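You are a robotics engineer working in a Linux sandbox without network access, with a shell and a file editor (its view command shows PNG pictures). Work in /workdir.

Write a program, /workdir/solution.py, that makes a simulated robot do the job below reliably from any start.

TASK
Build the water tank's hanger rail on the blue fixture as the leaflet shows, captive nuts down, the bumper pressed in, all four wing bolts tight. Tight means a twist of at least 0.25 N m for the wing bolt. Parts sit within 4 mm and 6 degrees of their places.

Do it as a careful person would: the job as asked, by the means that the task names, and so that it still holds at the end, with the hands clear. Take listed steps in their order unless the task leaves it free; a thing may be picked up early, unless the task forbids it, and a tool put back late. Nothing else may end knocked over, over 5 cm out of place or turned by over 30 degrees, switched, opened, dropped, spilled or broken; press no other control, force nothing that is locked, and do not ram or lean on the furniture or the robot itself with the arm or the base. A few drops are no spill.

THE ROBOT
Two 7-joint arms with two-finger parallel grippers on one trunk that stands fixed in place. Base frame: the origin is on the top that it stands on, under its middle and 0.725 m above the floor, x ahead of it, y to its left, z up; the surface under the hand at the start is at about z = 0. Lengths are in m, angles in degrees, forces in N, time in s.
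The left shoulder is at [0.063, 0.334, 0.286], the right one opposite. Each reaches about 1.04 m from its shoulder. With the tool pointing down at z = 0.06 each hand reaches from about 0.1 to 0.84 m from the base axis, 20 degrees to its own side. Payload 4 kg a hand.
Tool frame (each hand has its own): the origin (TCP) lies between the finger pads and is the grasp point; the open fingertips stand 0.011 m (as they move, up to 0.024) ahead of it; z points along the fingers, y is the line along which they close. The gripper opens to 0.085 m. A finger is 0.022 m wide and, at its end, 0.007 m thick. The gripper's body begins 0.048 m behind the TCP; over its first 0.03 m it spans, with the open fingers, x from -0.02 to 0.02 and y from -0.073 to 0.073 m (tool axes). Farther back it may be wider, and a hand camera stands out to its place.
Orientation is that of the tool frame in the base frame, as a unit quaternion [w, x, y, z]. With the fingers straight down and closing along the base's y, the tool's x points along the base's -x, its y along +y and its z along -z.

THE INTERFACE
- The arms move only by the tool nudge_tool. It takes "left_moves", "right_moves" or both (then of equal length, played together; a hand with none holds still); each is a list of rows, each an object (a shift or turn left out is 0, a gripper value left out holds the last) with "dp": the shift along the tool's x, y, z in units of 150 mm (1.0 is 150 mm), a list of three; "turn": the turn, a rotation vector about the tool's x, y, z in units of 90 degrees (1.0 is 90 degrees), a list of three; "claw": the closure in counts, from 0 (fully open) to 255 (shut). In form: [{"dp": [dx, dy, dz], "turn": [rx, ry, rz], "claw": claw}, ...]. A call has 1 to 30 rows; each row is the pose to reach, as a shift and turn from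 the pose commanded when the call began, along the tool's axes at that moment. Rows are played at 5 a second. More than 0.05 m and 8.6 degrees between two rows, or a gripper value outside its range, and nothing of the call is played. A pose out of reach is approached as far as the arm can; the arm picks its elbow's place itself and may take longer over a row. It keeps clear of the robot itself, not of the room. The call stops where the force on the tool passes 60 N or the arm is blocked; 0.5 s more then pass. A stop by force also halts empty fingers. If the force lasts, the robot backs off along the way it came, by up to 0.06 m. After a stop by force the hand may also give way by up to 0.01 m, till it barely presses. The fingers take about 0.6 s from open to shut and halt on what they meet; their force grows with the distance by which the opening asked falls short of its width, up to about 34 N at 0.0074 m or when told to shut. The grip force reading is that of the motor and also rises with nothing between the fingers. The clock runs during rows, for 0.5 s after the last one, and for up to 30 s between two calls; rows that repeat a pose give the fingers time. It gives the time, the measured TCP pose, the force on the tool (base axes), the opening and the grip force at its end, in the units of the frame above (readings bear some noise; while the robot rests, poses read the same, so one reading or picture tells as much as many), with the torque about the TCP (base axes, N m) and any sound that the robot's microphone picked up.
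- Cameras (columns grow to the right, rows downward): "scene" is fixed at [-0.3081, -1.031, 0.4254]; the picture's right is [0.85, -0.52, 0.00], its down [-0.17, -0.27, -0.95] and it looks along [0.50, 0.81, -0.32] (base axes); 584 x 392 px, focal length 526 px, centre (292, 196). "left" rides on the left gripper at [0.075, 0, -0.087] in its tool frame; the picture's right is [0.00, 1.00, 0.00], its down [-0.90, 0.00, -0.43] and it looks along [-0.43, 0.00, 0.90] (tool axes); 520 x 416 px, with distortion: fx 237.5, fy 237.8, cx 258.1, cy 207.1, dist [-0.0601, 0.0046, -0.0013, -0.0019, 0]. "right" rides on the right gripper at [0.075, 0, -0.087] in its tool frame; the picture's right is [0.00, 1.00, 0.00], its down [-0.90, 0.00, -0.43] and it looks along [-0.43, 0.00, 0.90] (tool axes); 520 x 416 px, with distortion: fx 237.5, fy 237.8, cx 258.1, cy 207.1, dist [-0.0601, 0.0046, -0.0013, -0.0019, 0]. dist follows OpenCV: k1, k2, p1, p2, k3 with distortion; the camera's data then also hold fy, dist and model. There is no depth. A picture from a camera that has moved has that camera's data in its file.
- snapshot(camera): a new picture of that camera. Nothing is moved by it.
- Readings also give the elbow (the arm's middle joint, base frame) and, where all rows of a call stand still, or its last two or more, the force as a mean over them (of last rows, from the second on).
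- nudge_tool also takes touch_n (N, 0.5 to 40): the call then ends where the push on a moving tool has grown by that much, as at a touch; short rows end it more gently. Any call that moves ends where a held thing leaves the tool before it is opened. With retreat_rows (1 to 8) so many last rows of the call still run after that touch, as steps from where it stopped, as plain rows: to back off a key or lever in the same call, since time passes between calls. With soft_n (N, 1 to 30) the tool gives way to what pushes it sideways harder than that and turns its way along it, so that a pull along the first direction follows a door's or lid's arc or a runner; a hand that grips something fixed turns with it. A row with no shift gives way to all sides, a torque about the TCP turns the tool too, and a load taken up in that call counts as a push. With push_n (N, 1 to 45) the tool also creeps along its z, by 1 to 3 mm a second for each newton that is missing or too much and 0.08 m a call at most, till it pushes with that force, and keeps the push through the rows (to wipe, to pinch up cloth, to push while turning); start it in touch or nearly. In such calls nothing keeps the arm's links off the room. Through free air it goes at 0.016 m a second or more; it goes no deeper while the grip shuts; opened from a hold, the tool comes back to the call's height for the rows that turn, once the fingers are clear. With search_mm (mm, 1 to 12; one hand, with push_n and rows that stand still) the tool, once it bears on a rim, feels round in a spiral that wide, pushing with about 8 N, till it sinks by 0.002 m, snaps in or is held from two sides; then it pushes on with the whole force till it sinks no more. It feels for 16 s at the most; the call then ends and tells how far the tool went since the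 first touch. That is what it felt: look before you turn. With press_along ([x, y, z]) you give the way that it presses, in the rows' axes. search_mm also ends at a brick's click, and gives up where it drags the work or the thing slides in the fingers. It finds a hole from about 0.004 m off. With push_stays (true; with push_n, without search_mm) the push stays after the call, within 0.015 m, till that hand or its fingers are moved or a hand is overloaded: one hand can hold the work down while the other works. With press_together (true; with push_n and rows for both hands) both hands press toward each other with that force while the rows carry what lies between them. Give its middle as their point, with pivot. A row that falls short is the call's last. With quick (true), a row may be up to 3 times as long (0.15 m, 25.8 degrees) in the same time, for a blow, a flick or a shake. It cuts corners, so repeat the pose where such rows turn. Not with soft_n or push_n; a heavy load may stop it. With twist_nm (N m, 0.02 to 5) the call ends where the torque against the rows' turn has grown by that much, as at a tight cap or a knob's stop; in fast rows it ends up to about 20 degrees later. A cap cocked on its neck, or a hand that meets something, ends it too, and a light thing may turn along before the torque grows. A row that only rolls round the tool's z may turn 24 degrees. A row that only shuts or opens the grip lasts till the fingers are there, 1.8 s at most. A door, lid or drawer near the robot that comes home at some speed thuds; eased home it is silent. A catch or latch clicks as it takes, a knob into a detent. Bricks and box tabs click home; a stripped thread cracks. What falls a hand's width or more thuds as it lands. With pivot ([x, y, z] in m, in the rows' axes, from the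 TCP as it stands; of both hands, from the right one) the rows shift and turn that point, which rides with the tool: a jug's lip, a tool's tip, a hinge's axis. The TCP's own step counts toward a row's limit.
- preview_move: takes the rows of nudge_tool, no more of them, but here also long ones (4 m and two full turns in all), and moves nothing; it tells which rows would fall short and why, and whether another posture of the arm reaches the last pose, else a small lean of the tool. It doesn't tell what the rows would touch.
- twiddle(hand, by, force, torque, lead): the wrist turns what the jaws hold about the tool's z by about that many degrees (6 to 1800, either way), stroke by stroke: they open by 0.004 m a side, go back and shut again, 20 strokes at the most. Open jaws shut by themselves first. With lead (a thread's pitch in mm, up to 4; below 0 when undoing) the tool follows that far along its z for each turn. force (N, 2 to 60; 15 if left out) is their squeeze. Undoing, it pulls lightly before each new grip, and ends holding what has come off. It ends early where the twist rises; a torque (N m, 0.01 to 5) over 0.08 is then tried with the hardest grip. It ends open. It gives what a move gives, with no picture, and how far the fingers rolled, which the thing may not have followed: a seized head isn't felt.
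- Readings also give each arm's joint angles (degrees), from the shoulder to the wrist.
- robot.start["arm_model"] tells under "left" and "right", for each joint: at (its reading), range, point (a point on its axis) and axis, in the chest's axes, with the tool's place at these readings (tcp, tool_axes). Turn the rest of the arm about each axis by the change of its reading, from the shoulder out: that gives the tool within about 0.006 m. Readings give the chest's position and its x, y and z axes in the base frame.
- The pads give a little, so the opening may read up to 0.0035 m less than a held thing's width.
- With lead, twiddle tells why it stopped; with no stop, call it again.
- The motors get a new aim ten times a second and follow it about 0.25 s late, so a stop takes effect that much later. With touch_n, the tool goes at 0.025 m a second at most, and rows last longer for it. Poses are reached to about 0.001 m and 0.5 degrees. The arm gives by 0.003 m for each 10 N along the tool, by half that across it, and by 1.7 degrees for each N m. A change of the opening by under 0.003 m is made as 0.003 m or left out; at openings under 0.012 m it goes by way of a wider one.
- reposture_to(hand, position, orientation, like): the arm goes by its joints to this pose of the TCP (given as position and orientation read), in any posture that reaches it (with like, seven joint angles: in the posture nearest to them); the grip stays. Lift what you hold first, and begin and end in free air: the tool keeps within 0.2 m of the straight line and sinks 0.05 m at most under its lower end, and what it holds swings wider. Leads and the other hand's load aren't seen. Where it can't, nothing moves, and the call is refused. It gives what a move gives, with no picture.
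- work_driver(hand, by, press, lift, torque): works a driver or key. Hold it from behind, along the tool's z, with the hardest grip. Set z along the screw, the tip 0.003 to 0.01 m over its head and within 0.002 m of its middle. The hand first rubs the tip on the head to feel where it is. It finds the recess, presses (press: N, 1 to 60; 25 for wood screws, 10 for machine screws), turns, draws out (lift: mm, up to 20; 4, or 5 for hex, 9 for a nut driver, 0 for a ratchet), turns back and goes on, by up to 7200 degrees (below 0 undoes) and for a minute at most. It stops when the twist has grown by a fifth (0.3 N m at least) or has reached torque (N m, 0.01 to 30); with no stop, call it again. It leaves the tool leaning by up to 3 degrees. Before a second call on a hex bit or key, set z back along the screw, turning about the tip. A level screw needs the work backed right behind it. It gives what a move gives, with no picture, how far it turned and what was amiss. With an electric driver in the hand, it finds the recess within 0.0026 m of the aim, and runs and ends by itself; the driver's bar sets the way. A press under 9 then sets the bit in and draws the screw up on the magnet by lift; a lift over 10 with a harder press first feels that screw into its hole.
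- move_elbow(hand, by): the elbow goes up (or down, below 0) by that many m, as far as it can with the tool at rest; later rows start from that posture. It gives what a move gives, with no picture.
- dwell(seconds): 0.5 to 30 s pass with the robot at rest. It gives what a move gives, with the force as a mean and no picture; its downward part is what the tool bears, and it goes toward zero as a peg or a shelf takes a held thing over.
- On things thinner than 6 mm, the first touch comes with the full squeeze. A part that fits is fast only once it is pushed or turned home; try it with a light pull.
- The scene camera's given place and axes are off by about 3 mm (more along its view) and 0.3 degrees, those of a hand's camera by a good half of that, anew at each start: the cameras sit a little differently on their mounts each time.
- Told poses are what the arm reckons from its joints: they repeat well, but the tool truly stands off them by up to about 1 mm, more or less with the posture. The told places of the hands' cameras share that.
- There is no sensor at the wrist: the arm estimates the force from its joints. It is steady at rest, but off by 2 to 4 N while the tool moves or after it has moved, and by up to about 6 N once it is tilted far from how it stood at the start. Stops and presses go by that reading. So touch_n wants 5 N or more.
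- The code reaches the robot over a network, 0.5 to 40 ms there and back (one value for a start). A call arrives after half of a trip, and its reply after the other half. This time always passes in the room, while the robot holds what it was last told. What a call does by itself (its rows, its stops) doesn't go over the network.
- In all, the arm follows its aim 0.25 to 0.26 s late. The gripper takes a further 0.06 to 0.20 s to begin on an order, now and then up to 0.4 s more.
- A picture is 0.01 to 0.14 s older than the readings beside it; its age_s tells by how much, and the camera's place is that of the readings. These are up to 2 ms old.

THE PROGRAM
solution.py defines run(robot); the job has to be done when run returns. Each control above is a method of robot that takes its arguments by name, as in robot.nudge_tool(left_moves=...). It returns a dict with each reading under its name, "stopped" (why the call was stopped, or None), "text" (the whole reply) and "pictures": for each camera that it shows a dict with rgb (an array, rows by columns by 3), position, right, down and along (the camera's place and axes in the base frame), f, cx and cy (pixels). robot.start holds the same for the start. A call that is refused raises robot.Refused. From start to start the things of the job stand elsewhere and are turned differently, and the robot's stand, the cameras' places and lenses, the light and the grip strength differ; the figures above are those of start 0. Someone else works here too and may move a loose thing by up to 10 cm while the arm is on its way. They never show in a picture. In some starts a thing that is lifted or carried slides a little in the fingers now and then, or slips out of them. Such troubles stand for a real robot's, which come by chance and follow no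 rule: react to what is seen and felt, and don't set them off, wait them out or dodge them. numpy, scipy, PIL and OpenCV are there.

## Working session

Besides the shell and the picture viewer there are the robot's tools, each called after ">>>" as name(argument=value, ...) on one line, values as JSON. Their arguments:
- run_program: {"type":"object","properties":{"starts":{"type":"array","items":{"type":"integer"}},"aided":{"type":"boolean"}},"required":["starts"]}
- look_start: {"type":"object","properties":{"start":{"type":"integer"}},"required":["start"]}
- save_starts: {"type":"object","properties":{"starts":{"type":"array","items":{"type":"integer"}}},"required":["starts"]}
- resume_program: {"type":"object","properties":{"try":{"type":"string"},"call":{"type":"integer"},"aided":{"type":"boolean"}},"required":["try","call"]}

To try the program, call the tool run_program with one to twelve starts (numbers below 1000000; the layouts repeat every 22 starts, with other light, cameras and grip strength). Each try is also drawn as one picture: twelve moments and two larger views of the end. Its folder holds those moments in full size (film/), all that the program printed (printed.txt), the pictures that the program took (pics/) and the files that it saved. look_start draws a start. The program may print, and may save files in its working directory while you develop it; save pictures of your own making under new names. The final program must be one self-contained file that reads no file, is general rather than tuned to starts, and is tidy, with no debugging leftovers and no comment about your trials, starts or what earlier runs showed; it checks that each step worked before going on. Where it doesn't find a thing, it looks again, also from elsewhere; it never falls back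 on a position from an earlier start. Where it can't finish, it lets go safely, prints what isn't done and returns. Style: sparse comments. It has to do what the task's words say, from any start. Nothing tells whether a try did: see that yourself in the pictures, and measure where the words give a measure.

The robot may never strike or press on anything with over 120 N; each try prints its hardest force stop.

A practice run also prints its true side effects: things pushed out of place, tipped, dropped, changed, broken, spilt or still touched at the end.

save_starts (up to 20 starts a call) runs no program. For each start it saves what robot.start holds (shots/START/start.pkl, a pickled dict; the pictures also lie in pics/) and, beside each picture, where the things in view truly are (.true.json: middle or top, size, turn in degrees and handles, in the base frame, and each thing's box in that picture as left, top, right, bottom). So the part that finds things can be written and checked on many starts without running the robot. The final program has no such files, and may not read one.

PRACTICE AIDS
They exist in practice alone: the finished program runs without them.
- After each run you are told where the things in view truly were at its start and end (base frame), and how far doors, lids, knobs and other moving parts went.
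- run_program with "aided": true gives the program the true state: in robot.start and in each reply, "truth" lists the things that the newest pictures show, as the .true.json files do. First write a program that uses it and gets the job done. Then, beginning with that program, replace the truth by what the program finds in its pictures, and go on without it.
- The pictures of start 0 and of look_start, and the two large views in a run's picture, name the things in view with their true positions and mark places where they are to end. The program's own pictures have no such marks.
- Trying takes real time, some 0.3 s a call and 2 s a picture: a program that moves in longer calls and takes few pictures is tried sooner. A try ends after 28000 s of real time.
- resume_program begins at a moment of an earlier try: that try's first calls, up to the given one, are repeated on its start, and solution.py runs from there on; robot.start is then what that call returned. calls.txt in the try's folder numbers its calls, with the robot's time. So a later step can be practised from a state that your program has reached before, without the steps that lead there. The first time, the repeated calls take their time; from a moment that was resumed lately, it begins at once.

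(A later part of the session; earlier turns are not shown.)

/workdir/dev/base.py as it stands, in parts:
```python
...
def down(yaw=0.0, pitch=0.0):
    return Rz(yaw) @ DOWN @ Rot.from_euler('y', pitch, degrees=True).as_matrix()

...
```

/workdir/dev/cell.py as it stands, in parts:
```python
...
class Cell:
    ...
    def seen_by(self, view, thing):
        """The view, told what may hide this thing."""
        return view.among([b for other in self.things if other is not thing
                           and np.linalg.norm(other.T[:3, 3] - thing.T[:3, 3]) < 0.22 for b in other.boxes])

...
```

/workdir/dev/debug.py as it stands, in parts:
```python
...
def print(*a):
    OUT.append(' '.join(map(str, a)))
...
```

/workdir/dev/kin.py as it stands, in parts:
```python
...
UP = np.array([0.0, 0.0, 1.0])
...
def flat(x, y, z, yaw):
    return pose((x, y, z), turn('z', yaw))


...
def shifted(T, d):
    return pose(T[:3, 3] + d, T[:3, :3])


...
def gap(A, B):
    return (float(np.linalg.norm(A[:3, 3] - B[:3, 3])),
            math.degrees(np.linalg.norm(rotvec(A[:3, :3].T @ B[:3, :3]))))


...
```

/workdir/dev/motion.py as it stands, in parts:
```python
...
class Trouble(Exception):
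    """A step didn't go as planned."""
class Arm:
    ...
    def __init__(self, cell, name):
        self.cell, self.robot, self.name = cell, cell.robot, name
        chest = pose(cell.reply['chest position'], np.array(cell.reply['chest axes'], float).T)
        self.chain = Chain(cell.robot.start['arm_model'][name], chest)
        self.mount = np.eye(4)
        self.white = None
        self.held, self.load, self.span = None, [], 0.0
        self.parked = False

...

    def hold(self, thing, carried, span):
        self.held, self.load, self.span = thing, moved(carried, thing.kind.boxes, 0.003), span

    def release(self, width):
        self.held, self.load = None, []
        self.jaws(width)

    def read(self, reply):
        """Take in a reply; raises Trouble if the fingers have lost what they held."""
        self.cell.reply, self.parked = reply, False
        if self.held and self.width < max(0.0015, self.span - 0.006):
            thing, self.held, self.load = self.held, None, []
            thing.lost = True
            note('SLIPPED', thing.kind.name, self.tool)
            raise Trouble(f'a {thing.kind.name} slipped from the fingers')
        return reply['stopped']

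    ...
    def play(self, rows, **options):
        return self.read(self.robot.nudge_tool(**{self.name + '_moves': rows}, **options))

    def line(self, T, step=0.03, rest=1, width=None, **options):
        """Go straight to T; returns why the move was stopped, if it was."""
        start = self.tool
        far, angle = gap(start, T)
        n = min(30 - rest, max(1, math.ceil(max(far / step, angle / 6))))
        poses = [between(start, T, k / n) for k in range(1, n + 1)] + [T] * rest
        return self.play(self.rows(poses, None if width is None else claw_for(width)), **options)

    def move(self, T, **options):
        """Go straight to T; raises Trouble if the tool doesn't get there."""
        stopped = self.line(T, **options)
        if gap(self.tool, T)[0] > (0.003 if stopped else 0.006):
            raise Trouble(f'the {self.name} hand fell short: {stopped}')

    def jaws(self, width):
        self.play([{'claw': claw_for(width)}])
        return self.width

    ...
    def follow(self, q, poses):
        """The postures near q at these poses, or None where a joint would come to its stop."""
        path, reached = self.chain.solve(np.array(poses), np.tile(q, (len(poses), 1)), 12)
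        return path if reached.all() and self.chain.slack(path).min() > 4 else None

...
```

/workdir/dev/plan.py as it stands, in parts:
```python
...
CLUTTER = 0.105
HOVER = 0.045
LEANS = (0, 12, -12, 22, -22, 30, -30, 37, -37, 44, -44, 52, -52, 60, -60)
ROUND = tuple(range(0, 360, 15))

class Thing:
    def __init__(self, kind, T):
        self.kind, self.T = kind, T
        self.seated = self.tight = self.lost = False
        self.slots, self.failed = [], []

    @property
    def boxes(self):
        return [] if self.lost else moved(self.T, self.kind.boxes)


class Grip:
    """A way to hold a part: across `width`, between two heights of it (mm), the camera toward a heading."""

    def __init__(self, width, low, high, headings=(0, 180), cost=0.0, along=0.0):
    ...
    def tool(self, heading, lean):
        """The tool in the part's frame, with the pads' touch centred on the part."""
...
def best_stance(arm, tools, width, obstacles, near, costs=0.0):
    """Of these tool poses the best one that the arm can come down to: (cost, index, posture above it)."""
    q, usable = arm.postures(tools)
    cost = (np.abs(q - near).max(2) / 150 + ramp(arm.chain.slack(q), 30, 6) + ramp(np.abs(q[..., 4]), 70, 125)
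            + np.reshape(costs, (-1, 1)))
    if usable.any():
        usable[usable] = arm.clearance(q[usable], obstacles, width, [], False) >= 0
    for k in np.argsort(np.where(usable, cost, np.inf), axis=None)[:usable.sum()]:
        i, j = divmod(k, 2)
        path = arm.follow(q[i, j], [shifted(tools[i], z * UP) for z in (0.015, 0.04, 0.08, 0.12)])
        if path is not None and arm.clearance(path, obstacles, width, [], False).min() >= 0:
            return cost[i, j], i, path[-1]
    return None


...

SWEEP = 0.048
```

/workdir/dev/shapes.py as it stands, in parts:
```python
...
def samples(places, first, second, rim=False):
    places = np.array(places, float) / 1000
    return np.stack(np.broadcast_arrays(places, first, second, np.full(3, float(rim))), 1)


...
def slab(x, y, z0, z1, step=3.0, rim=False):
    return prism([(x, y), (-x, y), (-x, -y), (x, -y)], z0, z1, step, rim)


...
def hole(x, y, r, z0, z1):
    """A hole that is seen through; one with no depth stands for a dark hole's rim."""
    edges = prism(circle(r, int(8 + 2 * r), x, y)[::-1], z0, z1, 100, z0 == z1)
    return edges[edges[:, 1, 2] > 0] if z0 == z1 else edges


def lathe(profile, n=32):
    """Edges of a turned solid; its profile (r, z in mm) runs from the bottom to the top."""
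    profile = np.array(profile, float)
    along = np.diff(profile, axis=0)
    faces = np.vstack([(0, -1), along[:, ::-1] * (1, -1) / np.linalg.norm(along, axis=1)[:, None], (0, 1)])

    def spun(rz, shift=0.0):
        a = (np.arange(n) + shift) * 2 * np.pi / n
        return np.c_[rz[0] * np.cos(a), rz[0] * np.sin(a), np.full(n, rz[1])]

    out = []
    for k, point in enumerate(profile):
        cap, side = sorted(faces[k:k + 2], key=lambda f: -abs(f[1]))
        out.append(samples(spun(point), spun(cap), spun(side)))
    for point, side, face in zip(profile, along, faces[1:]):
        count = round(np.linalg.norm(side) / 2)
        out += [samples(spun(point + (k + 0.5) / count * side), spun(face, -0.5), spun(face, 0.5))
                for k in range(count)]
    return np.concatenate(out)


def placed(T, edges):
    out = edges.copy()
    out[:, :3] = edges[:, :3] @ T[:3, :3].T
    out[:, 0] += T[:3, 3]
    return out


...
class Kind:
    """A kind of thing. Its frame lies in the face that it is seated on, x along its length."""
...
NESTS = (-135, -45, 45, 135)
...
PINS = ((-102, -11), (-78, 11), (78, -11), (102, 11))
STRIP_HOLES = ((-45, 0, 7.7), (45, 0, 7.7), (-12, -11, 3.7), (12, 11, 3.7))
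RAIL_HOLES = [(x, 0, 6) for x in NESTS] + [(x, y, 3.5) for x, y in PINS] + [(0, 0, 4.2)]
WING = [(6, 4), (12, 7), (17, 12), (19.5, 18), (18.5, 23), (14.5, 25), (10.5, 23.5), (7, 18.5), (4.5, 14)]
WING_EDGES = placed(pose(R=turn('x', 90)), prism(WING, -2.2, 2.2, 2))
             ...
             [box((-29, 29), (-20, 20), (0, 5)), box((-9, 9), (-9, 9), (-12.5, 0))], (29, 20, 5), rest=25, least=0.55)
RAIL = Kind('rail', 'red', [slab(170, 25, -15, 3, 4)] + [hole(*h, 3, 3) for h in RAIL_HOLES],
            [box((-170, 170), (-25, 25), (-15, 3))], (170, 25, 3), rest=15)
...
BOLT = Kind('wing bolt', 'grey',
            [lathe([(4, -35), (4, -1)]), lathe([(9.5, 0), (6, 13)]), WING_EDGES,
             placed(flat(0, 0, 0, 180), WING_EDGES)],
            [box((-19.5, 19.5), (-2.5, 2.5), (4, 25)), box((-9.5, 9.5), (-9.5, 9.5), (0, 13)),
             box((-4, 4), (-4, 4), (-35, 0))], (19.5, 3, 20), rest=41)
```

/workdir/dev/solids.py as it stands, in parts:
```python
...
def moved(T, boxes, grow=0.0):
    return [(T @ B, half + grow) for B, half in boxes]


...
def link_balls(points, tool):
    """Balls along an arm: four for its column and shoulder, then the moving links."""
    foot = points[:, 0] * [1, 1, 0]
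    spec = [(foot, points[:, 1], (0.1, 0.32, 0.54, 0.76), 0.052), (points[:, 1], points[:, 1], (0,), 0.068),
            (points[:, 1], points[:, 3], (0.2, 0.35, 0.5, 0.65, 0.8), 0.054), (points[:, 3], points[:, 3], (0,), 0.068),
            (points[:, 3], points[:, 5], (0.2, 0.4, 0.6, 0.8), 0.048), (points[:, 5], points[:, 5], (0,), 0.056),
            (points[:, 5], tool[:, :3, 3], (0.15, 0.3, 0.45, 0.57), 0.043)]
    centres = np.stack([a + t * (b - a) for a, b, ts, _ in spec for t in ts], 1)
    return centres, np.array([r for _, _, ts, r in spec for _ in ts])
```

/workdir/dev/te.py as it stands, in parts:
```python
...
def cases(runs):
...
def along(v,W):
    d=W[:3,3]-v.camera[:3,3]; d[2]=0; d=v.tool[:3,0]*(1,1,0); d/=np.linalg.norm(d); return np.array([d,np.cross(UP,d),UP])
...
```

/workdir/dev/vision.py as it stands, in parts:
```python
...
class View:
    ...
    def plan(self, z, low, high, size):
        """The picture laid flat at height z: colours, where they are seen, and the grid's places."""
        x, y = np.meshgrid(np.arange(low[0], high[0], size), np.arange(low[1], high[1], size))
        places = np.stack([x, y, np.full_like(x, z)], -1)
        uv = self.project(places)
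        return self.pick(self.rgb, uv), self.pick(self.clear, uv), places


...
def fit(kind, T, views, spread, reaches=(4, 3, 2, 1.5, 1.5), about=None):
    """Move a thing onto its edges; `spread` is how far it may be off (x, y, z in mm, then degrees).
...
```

View /tmp/a.png

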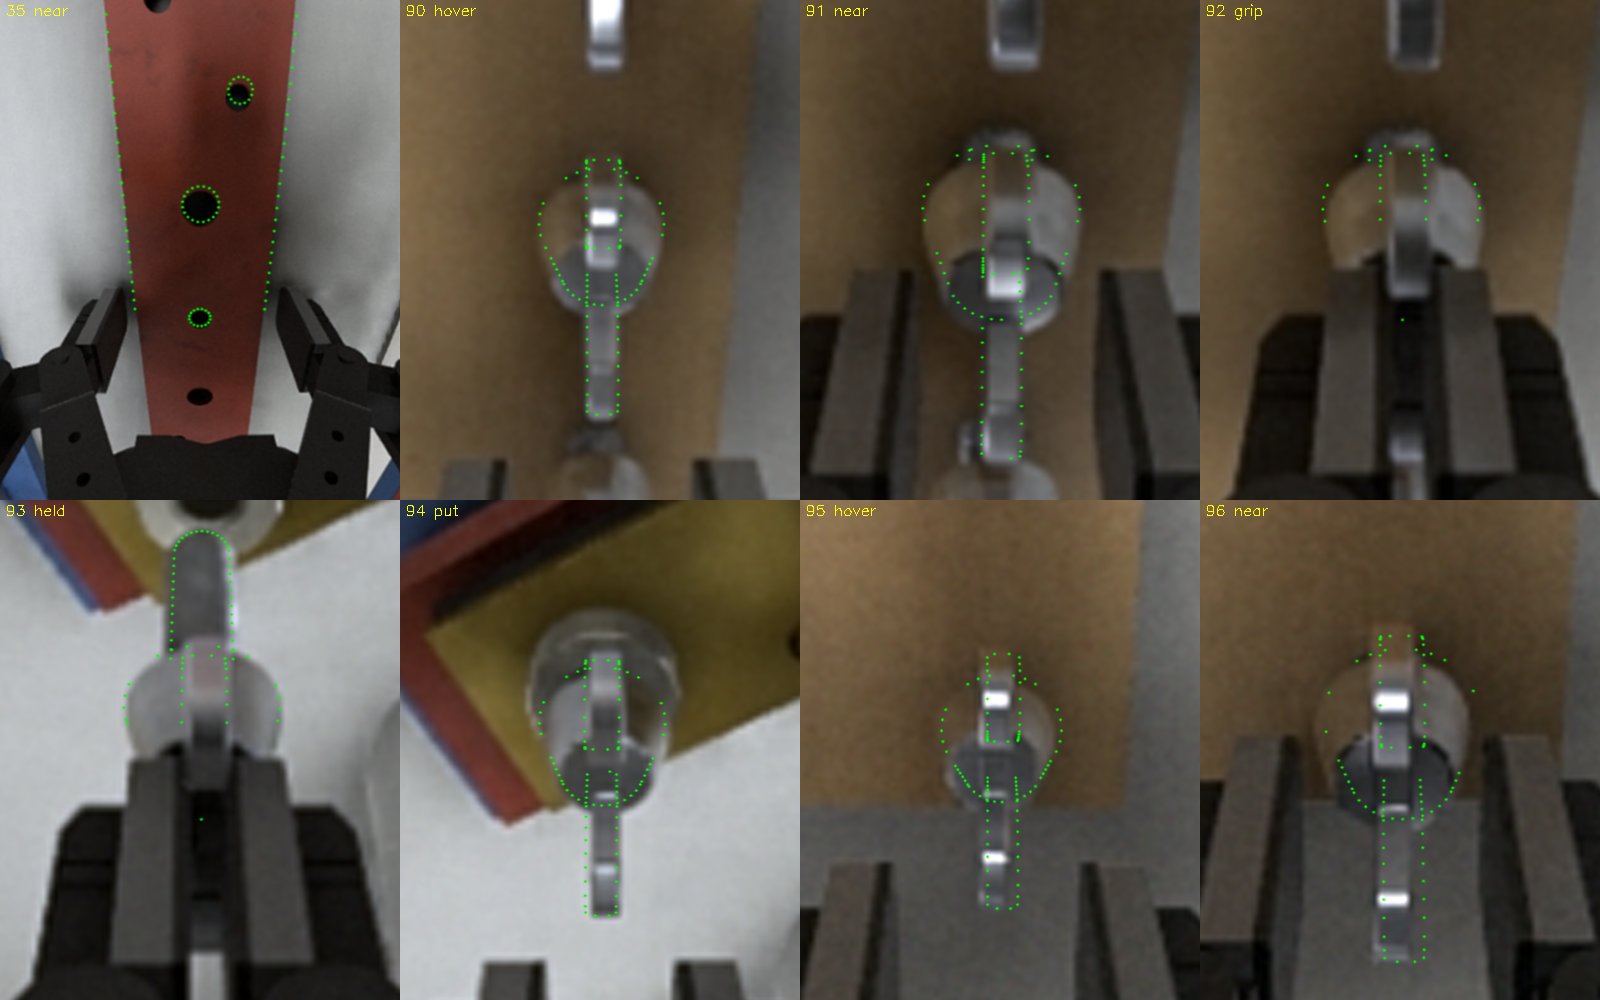

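```bash
cd /workdir; cat > /tmp/t3.py <<'E'
exec(open('/workdir/dev/te.py').read().split("if __name__")[0])
C=list(cases(['019_start1','019_start2']))
def ev(kind,name,spread):
    out=[]
    for run,i,what,k,W,v,cell in C:
        if k.name==name:
            T,met,n=fit(kind,W,[cell.seen_by(v,Thing(kind,W))],spread,(3,2,1.5,1.5))
            out.append([*(along(v,W)@(T-W)[:3,3]*1000)[:2],met])
    a=np.array(out); return a
res=[]
for r0,r1,h in itertools.product((8.5,9,9.5),(6,6.5,7),(12,13,14,15)):
    cone=lathe([(r0,0),(r1,h)]); cone[32:64,3]=1
    K=Kind('wing bolt','grey',[lathe([(4,-35),(4,-1)]),cone,WING_EDGES,placed(flat(0,0,0,180),WING_EDGES)],BOLT.boxes,BOLT.face)
    a=ev(K,'wing bolt',(3,3,0,0,0,3)); res.append((a[:,2].mean(),r0,r1,h,a[:,0].mean(),a[:,0].std(),a[:,2].min()))
for r in sorted(res)[::-1][:8]: print(np.round(r,2))
res=[]
for w,top,pin,big in itertools.product((24.5,25),(1,2,3),(3.2,3.5,3.8),(5.5,6,6.5)):
    H=[(x,0,big) for x in NESTS]+[(x,y,pin) for x,y in PINS]+[(0,0,4.2)]
    K=Kind('rail','red',[slab(170,w,-15,top,4)]+[hole(*h,3,3) for h in H],RAIL.boxes,RAIL.face)
    a=ev(K,'rail',(3,3,0,0,0,3)); res.append((a[:,2].mean(),w,top,pin,big,a[:,0].mean(),a[:,0].std(),a[:,2].min()))
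for r in sorted(res)[::-1][:8]: print(np.round(r,2))
E
python3 /tmp/t3.py
```

```text
[ 0.74  9.    7.   13.   -0.67  0.53  0.52]
[ 0.74  8.5   7.   15.    0.12  0.29  0.54]
[ 0.74  9.5   7.   13.   -0.8   0.64  0.52]
[ 0.74  9.    7.   14.   -0.39  0.34  0.46]
[ 0.74  8.5   7.   14.   -0.24  0.38  0.48]
[ 0.73  8.5   7.   13.   -0.55  0.58  0.52]
[ 0.73  9.5   7.   12.   -1.2   0.61  0.54]
[ 0.72  9.5   7.   14.   -0.41  0.68  0.48]
[ 0.84 25.    2.    3.2   6.   -0.46  0.62  0.73]
[ 0.84 25.    1.    3.2   6.   -0.47  0.53  0.72]
[ 0.83 24.5   3.    3.2   6.   -0.52  0.45  0.7 ]
[ 0.82 24.5   3.    3.5   6.   -0.54  0.5   0.71]
[ 0.82 25.    1.    3.5   6.   -0.53  0.5   0.69]
[ 0.82 25.    1.    3.8   6.   -0.57  0.52  0.69]
[ 0.82 25.    2.    3.2   5.5  -0.33  0.43  0.65]
[ 0.81 25.    2.    3.5   6.   -0.43  0.61  0.72]
```

```bash
cd /workdir; python3 - <<'E'
s=open('dev/shapes.py').read()
s=s.replace("lathe([(9.5, 0), (6, 13)])","lathe([(8.8, 0), (7, 14.5)], rim=True)")
s=s.replace("def lathe(profile, n=32):","def lathe(profile, n=32, rim=False):")
s=s.replace("out.append(samples(spun(point), spun(cap), spun(side)))","out.append(samples(spun(point), spun(cap), spun(side), rim and k == len(profile) - 1))")
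s=s.replace("(x, y, 3.5) for x, y in PINS","(x, y, 3.25) for x, y in PINS").replace("slab(170, 25, -15, 3, 4)","slab(170, 25, -15, 1.5, 4)")
open('dev/shapes.py','w').write(s)
E
python3 dev/te.py 019_start{1,2} | grep -E "rail|bolt"; grep -nE "c(15[1-9]|16[0-9]|17[0-2]) " runs/019_start1/out.txt | cut -c1-330;  grep -nE "c(18[2-7]) " runs/019_start2/out.txt | cut -c1-330; grep -nE "c(24[4-9]|25[0-7]) " runs/019_start1/out.txt | cut -c1-250
```

```text
rail hover             n 16 along -0.32 +-0.54 cross  0.17 +-0.41 z  0.00 +-0.00 max 1.1 91:34 met min 0.81 med 0.88
rail near              n 12 along -0.68 +-0.72 cross  0.46 +-0.44 z  0.00 +-0.00 max 1.4 91:35 met min 0.68 med 0.77
rail put               n  8 along -0.59 +-0.28 cross -0.07 +-0.74 z  0.00 +-0.00 max 1.2 91:38 met min 0.85 med 0.89
wing bolt hover        n  8 along -0.49 +-0.14 cross  0.68 +-0.51 z  0.00 +-0.00 max 1.3 91:95 met min 0.73 med 0.77
wing bolt near         n  8 along  0.01 +-0.18 cross  0.42 +-0.51 z  0.00 +-0.00 max 1.2 91:96 met min 0.72 med 0.75
wing bolt put          n  4 along  0.26 +-0.01 cross -0.58 +-0.00 z  0.00 +-0.00 max 0.6 91:94 met min 0.80 med 0.81
138:* [c151 p38] refit rail (210.8 214.6 44.7|89.8 t0.2) d(0.9 0.2 -1.3|0.1 0.2 -0.1) met 0.89 n160 truth-est[-0.8 1.4 1.3 y0]
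140:* [c151 p38] plan bumper right lean 0 grip 24 from (341.9 -183.9 16.0|0.0 t0.0) to (210.0 214.4 49.0|-0.0 t0.0) cost 0.7
141:  c152 t338 nudge r  p[210.8, 214.7, 99.5] f[-1.0, 0.0, -2.0] m[-0.13, -0.32, 0.0] w40.7 g0  
142:  c153 t339 nudge r  p[210.6, 214.3, 140.3] f[-0.0, 1.0, -3.0] m[-0.2, -0.16, -0.01] w40.7 g0  
143:  c154 t342 repos r  p[342.3, -184.0, 162.3] f[1.0, 2.0, -1.0] m[-0.38, 0.08, 0.06] w40.7 g0  
144:  c155 t344 nudge r  p[341.2, -184.2, 86.6] f[-0.0, 2.0, -1.0] m[-0.3, -0.12, 0.17] w40.7 g0  
145:* [c156 p39] refit bumper (341.0 -184.4 16.0|0.0 t0.0) d(-0.9 -0.5 0.0|0.0 0.0 0.0) met 1.00 n40 
146:  c157 t344 nudge r  p[341.1, -183.8, 63.4] f[-1.0, 1.0, 1.0] m[-0.18, -0.18, 0.04] w40.7 g0  
147:  c158 t346 nudge r {'touch_n': 10} p[341.3, -184.8, 42.1] f[-0.0, 0.0, 1.0] m[-0.09, -0.16, 0.02] w40.7 g0  
148:* [c159 p40] refit bumper (341.3 -183.3 16.0|0.0 t0.0) d(0.2 1.1 0.0|0.0 0.0 0.0) met 0.75 n28 
149:  c160 t347 nudge r  p[341.4, -184.7, 42.3] f[-0.0, 0.0, 2.0] m[-0.1, -0.24, 0.02] w22.8 g39  
150:* [c161 p41] held bumper d(0.2 0.3 -0.2|-0.1 0.0 0.0) met 0.51 
151:  c162 t349 nudge r  p[341.0, -184.7, 87.5] f[1.0, 1.0, -2.0] m[-0.26, -0.01, -0.12] w22.8 g39  
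152:  c163 t350 nudge r  p[340.5, -184.9, 151.5] f[0.0, 0.0, -2.0] m[-0.11, -0.06, 0.02] w22.8 g38  
153:  c164 t353 repos r  p[209.7, 214.6, 194.8] f[1.0, 0.0, -1.0] m[0.02, -0.07, 0.16] w22.8 g39  
154:  c165 t354 nudge r  p[210.2, 212.6, 120.5] f[-1.0, 0.0, 0.0] m[-0.01, -0.33, 0.17] w22.8 g39  
155:* [c166 p42] held bumper d(-0.0 -0.4 -1.2|0.1 -0.0 -0.0) met 0.53 
156:  c167 t356 nudge r  p[209.3, 212.8, 84.3] f[-1.0, 1.0, -0.0] m[-0.12, -0.35, 0.07] w23.7 g39  
157:  c168 t358 nudge r {'touch_n': 8} p[210.6, 214.2, 76.5] f[-1.0, 1.0, 1.0] m[-0.19, -0.36, 0.18] w23.9 g40 STOP stopped in row 8 (right hand): the force on the tool changed by as much as was asked 
158:* [c168 p42] short 0.0012
159:  c169 t375 nudge r {'push_n': 45, 'search_mm': 4} p[210.9, 212.7, 76.5] f[-0.0, 5.0, 5.0] m[-0.01, -0.23, -0.02] w23.9 g38  the right tool went since the first touch: [0.0001, -0.0021, 0.0]
160:* [c169 p42] searched 0.0012
161:  c170 t376 nudge r  p[210.7, 212.6, 76.3] f[0.0, 1.0, -2.0] m[-0.14, -0.25, -0.02] w33.1 g0  
162:  c171 t378 nudge r  p[211.3, 209.8, 116.2] f[0.0, 1.0, -2.0] m[-0.24, -0.22, 0.04] w33.1 g0  
163:* [c172 p43] refit bumper (211.3 213.1 48.8|-0.0 t0.4) d(1.4 -1.3 -0.2|-0.2 -0.4 0.0) met 1.00 n40 
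165:* [c172 p43] plan pad left lean -30 grip 40 from (419.7 565.4 0.0|94.9 t0.0) to (210.0 304.4 49.0|-90.0 t0.0) cost 7.2
173:  c182 t386 nudge r  p[209.1, 214.6, 84.3] f[-1.0, 0.0, -0.0] m[-0.15, -0.04, 0.12] w23.6 g32  
174:  c183 t388 nudge r {'touch_n': 8} p[209.5, 215.4, 75.9] f[-0.0, -0.0, 1.0] m[-0.07, 0.08, 0.11] w23.6 g32 STOP stopped in row 8 (right hand): the force on the tool changed by as much as was asked 
175:* [c183 p45] short 0.0013
177:  c184 t398 nudge r {'push_n': 45, 'search_mm': 4} p[210.2, 213.9, 72.4] f[-1.0, 1.0, 1.0] m[-0.31, -0.01, 0.16] w23.6 g32 STOP stopped in row 3 (right hand): it sank and bears again, or is held from two sides the right tool went since the first touch: [0.0007, -0.0019, -0.0031]|heard: snap
178:* [c184 p45] searched -0.0022
179:  c185 t399 nudge r  p[210.3, 213.8, 72.3] f[-0.0, 1.0, 1.0] m[-0.21, 0.14, 0.18] w32.5 g0  
180:  c186 t400 nudge r  p[210.3, 214.0, 117.5] f[0.0, 2.0, -0.0] m[-0.29, 0.0, 0.2] w32.5 g0  
181:* [c187 p46] refit bumper (209.1 214.0 48.2|105.0 t0.3) d(-0.7 -0.7 -0.8|-0.2 -0.1 -0.0) met 1.00 n25 
183:* [c187 p46] plan pad right lean 22 grip 40 from (409.0 393.0 0.0|90.9 t0.0) to (209.8 304.7 49.0|90.0 t0.0) cost 2.2
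246:* [c244 p60] refit bracket (327.9 -36.7 0.0|83.3 t0.0) d(0.2 0.3 0.0|0.0 0.0 0.0) met 0.88 n105 truth-est[0.1 0.7 0.0 y-0]
247:  c245 t487 nudge r  p[328.5, -37.1, 39.4] f[0.0, 2.0, 2.0] m[-0.06, -0.08, 0.06] w3.9 g36  
248:* [c246 p61] held bracket d(-0.7 -0.5 -1.0|0.0 0.0 0.0) met 0.98 truth-est[0.2 -0.0 0.0 y0]
249:  c247 t488 nudge r  p[328.3, -37.7, 84.4] f[-1.0, 2.0, -3.0] m[-0.21, -0.3, 0.06] w0.0 g32 STOP stopped in row 5 (right hand): the held thing left the tool 
250:* [c247 p61] SLIPPED bracket (328.3 -37.7 84.4|-6.4 t179.7)
251:* [c247 p61] TROUBLE a bracket slipped from the fingers
253:  c248 t489 nudge r  p[328.4, -37.7, 142.2] f[1.0, 1.0, -2.0] m[-0.08, 0.03, 0.07] w0.0 g31  
254:  c249 t492 repos r  p[299.0, -36.8, 189.4] f[1.0, 1.0, -1.0] m[-0.13, -0.03, -0.09] w0.0 g31  
255:* [c251 p62] refit bracket (328.4 -38.1 0.0|85.3 t0.0) d(-1.5 -0.4 0.0|0.0 0.0 0.3) met 0.99 n129 truth-est[-0.4 0.1 0.0 y-0]
256:* [c251 p62] plan bracket right lean 12 grip 4 from (328.4 -38.1 0.0|85.3 t0.0) to (209.9 124.4 57.0|90.0 t0.0) cost 0.7
257:  c252 t495 nudge r  p[299.0, -36.7, 189.3] f[1.0, 1.0, -1.0] m[-0.11, -0.06, -0.07] w20.0 g0  
258:  c253 t496 repos r  p[325.3, -37.7, 160.4] f[-1.0, 2.0, -1.0] m[-0.26, -0.26, 0.02] w20.0 g0  
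259:  c254 t498 nudge r  p[325.2, -37.4, 85.3] f[-0.0, -1.0, 1.0] m[0.09, -0.08, 0.18] w20.0 g0  
260:* [c255 p63] refit bracket (324.9 -36.8 0.0|86.5 t0.0) d(-3.5 1.4 0.0|0.0 0.0 1.3) met 0.27 n124 truth-est[43.1 32.8 0.0 y-1]
261:* [c255 p63] TROUBLE a bracket is no longer where it was
263:  c256 t499 nudge r  p[325.8, -38.0, 144.5] f[-1.0, 0.0, -2.0] m[-0.06, -0.37, 0.0] w20.0 g0  
264:  c257 t500 repos r  p[299.2, -37.8, 189.7] f[2.0, 2.0, -2.0] m[-0.2, -0.19, -0.05] w20.0 g0  
```

```bash
cd /workdir; python3 - <<'E'
s=open('dev/solids.py').read()
s=s.replace('''    foot = points[:, 0] * [1, 1, 0]
    spec = [(foot, points[:, 1], (0.1, 0.32, 0.54, 0.76), 0.052), (points[:, 1], points[:, 1], (0,), 0.068),
''','''    foot, shoulder = points[:, 0] * [1, 1, 0], points[:, 0] * [1, 1, 0] + points[:, 1] * UP
    spec = [(foot, shoulder, (0.1, 0.32, 0.54, 0.76), 0.052), (shoulder, shoulder, (0,), 0.068),
''')
open('dev/solids.py','w').write(s)
s=open('dev/plan.py').read()
s=s.replace('''        path = arm.follow(q[i, j], [shifted(tools[i], z * UP) for z in (0.015, 0.04, 0.08, 0.12)])
''','''        top = max(0.09, 0.148 - tools[i][2, 3])
        path = arm.follow(q[i, j], [shifted(tools[i], z * UP) for z in (0.015, 0.04, 0.07, top)])
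''')
s=s.replace('''SWEEP = 0.048
''','').rstrip()+'\n'
s=s.replace("HOVER = 0.045\n","HOVER = 0.045\nSWEEP = 0.048\n")
open('dev/plan.py','w').write(s)
s=open('dev/motion.py').read()
old=s[s.index('    def move(self, T'):s.index('    def jaws(')]
s=s.replace(old,'''    def move(self, T, within=0.003, **options):
        """Go straight to T, correcting what is left; raises Trouble if the tool doesn't get there."""
        for _ in range(3):
            stopped = self.line(T, **options)
            if stopped or gap(self.tool, T)[0] < within:
                break
        if gap(self.tool, T)[0] > 0.003:
            raise Trouble(f'the {self.name} hand fell short: {stopped}')

    def press(self, newtons, rows=3, **options):
        """Push straight down."""
        return self.play([{}] * rows, push_n=newtons, press_along=(-self.tool[2, :3]).tolist(), **options)

''')
s=s.replace('''    def hold(self, thing, carried, span):
        self.held, self.load, self.span = thing, moved(carried, thing.kind.boxes, 0.003), span

    def release(self, width):
        self.held, self.load = None, []
        self.jaws(width)
''','''    @property
    def load(self):
        return moved(self.carried, self.held.kind.boxes, 0.003) if self.held else []

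    def release(self, width):
        self.held = None
        self.jaws(width)
''')
s=s.replace("self.held, self.load, self.span = None, [], 0.0","self.held, self.carried, self.span = None, None, 0.0")
s=s.replace('''        self.cell.reply, self.parked = reply, False
        if self.held and self.width < max(0.0015, self.span - 0.006):
            thing, self.held, self.load = self.held, None, []
            thing.lost = True
''','''        self.cell.reply, self.parked = reply, False
        if self.held:
            self.held.T = self.tool @ self.carried
        if self.held and self.width < max(0.0015, self.span - 0.006):
            thing, self.held = self.held, None
            thing.lost = True
''')
open('dev/motion.py','w').write(s)
E
grep -n "heard" runs/019_start2/out.txt | head; grep -n "def obstacles" -A4 dev/cell.py; grep -n "press_along" runs/*/out.txt | head -2
```

```text
176:  heard key 'snap'
177:  c184 t398 nudge r {'push_n': 45, 'search_mm': 4} p[210.2, 213.9, 72.4] f[-1.0, 1.0, 1.0] m[-0.31, -0.01, 0.16] w23.6 g32 STOP stopped in row 3 (right hand): it sank and bears again, or is held from two sides the right tool went since the first touch: [0.0007, -0.0019, -0.0031]|heard: snap
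35:    def obstacles(self, but=None):
36-        return self.room() + [TABLE] + [b for thing in self.things if thing is not but
37-                                        and thing.kind not in (LEAFLET, *CARTONS) for b in thing.boxes]
38-
39-    def free(self, thing, but=None, room=0.003):
```

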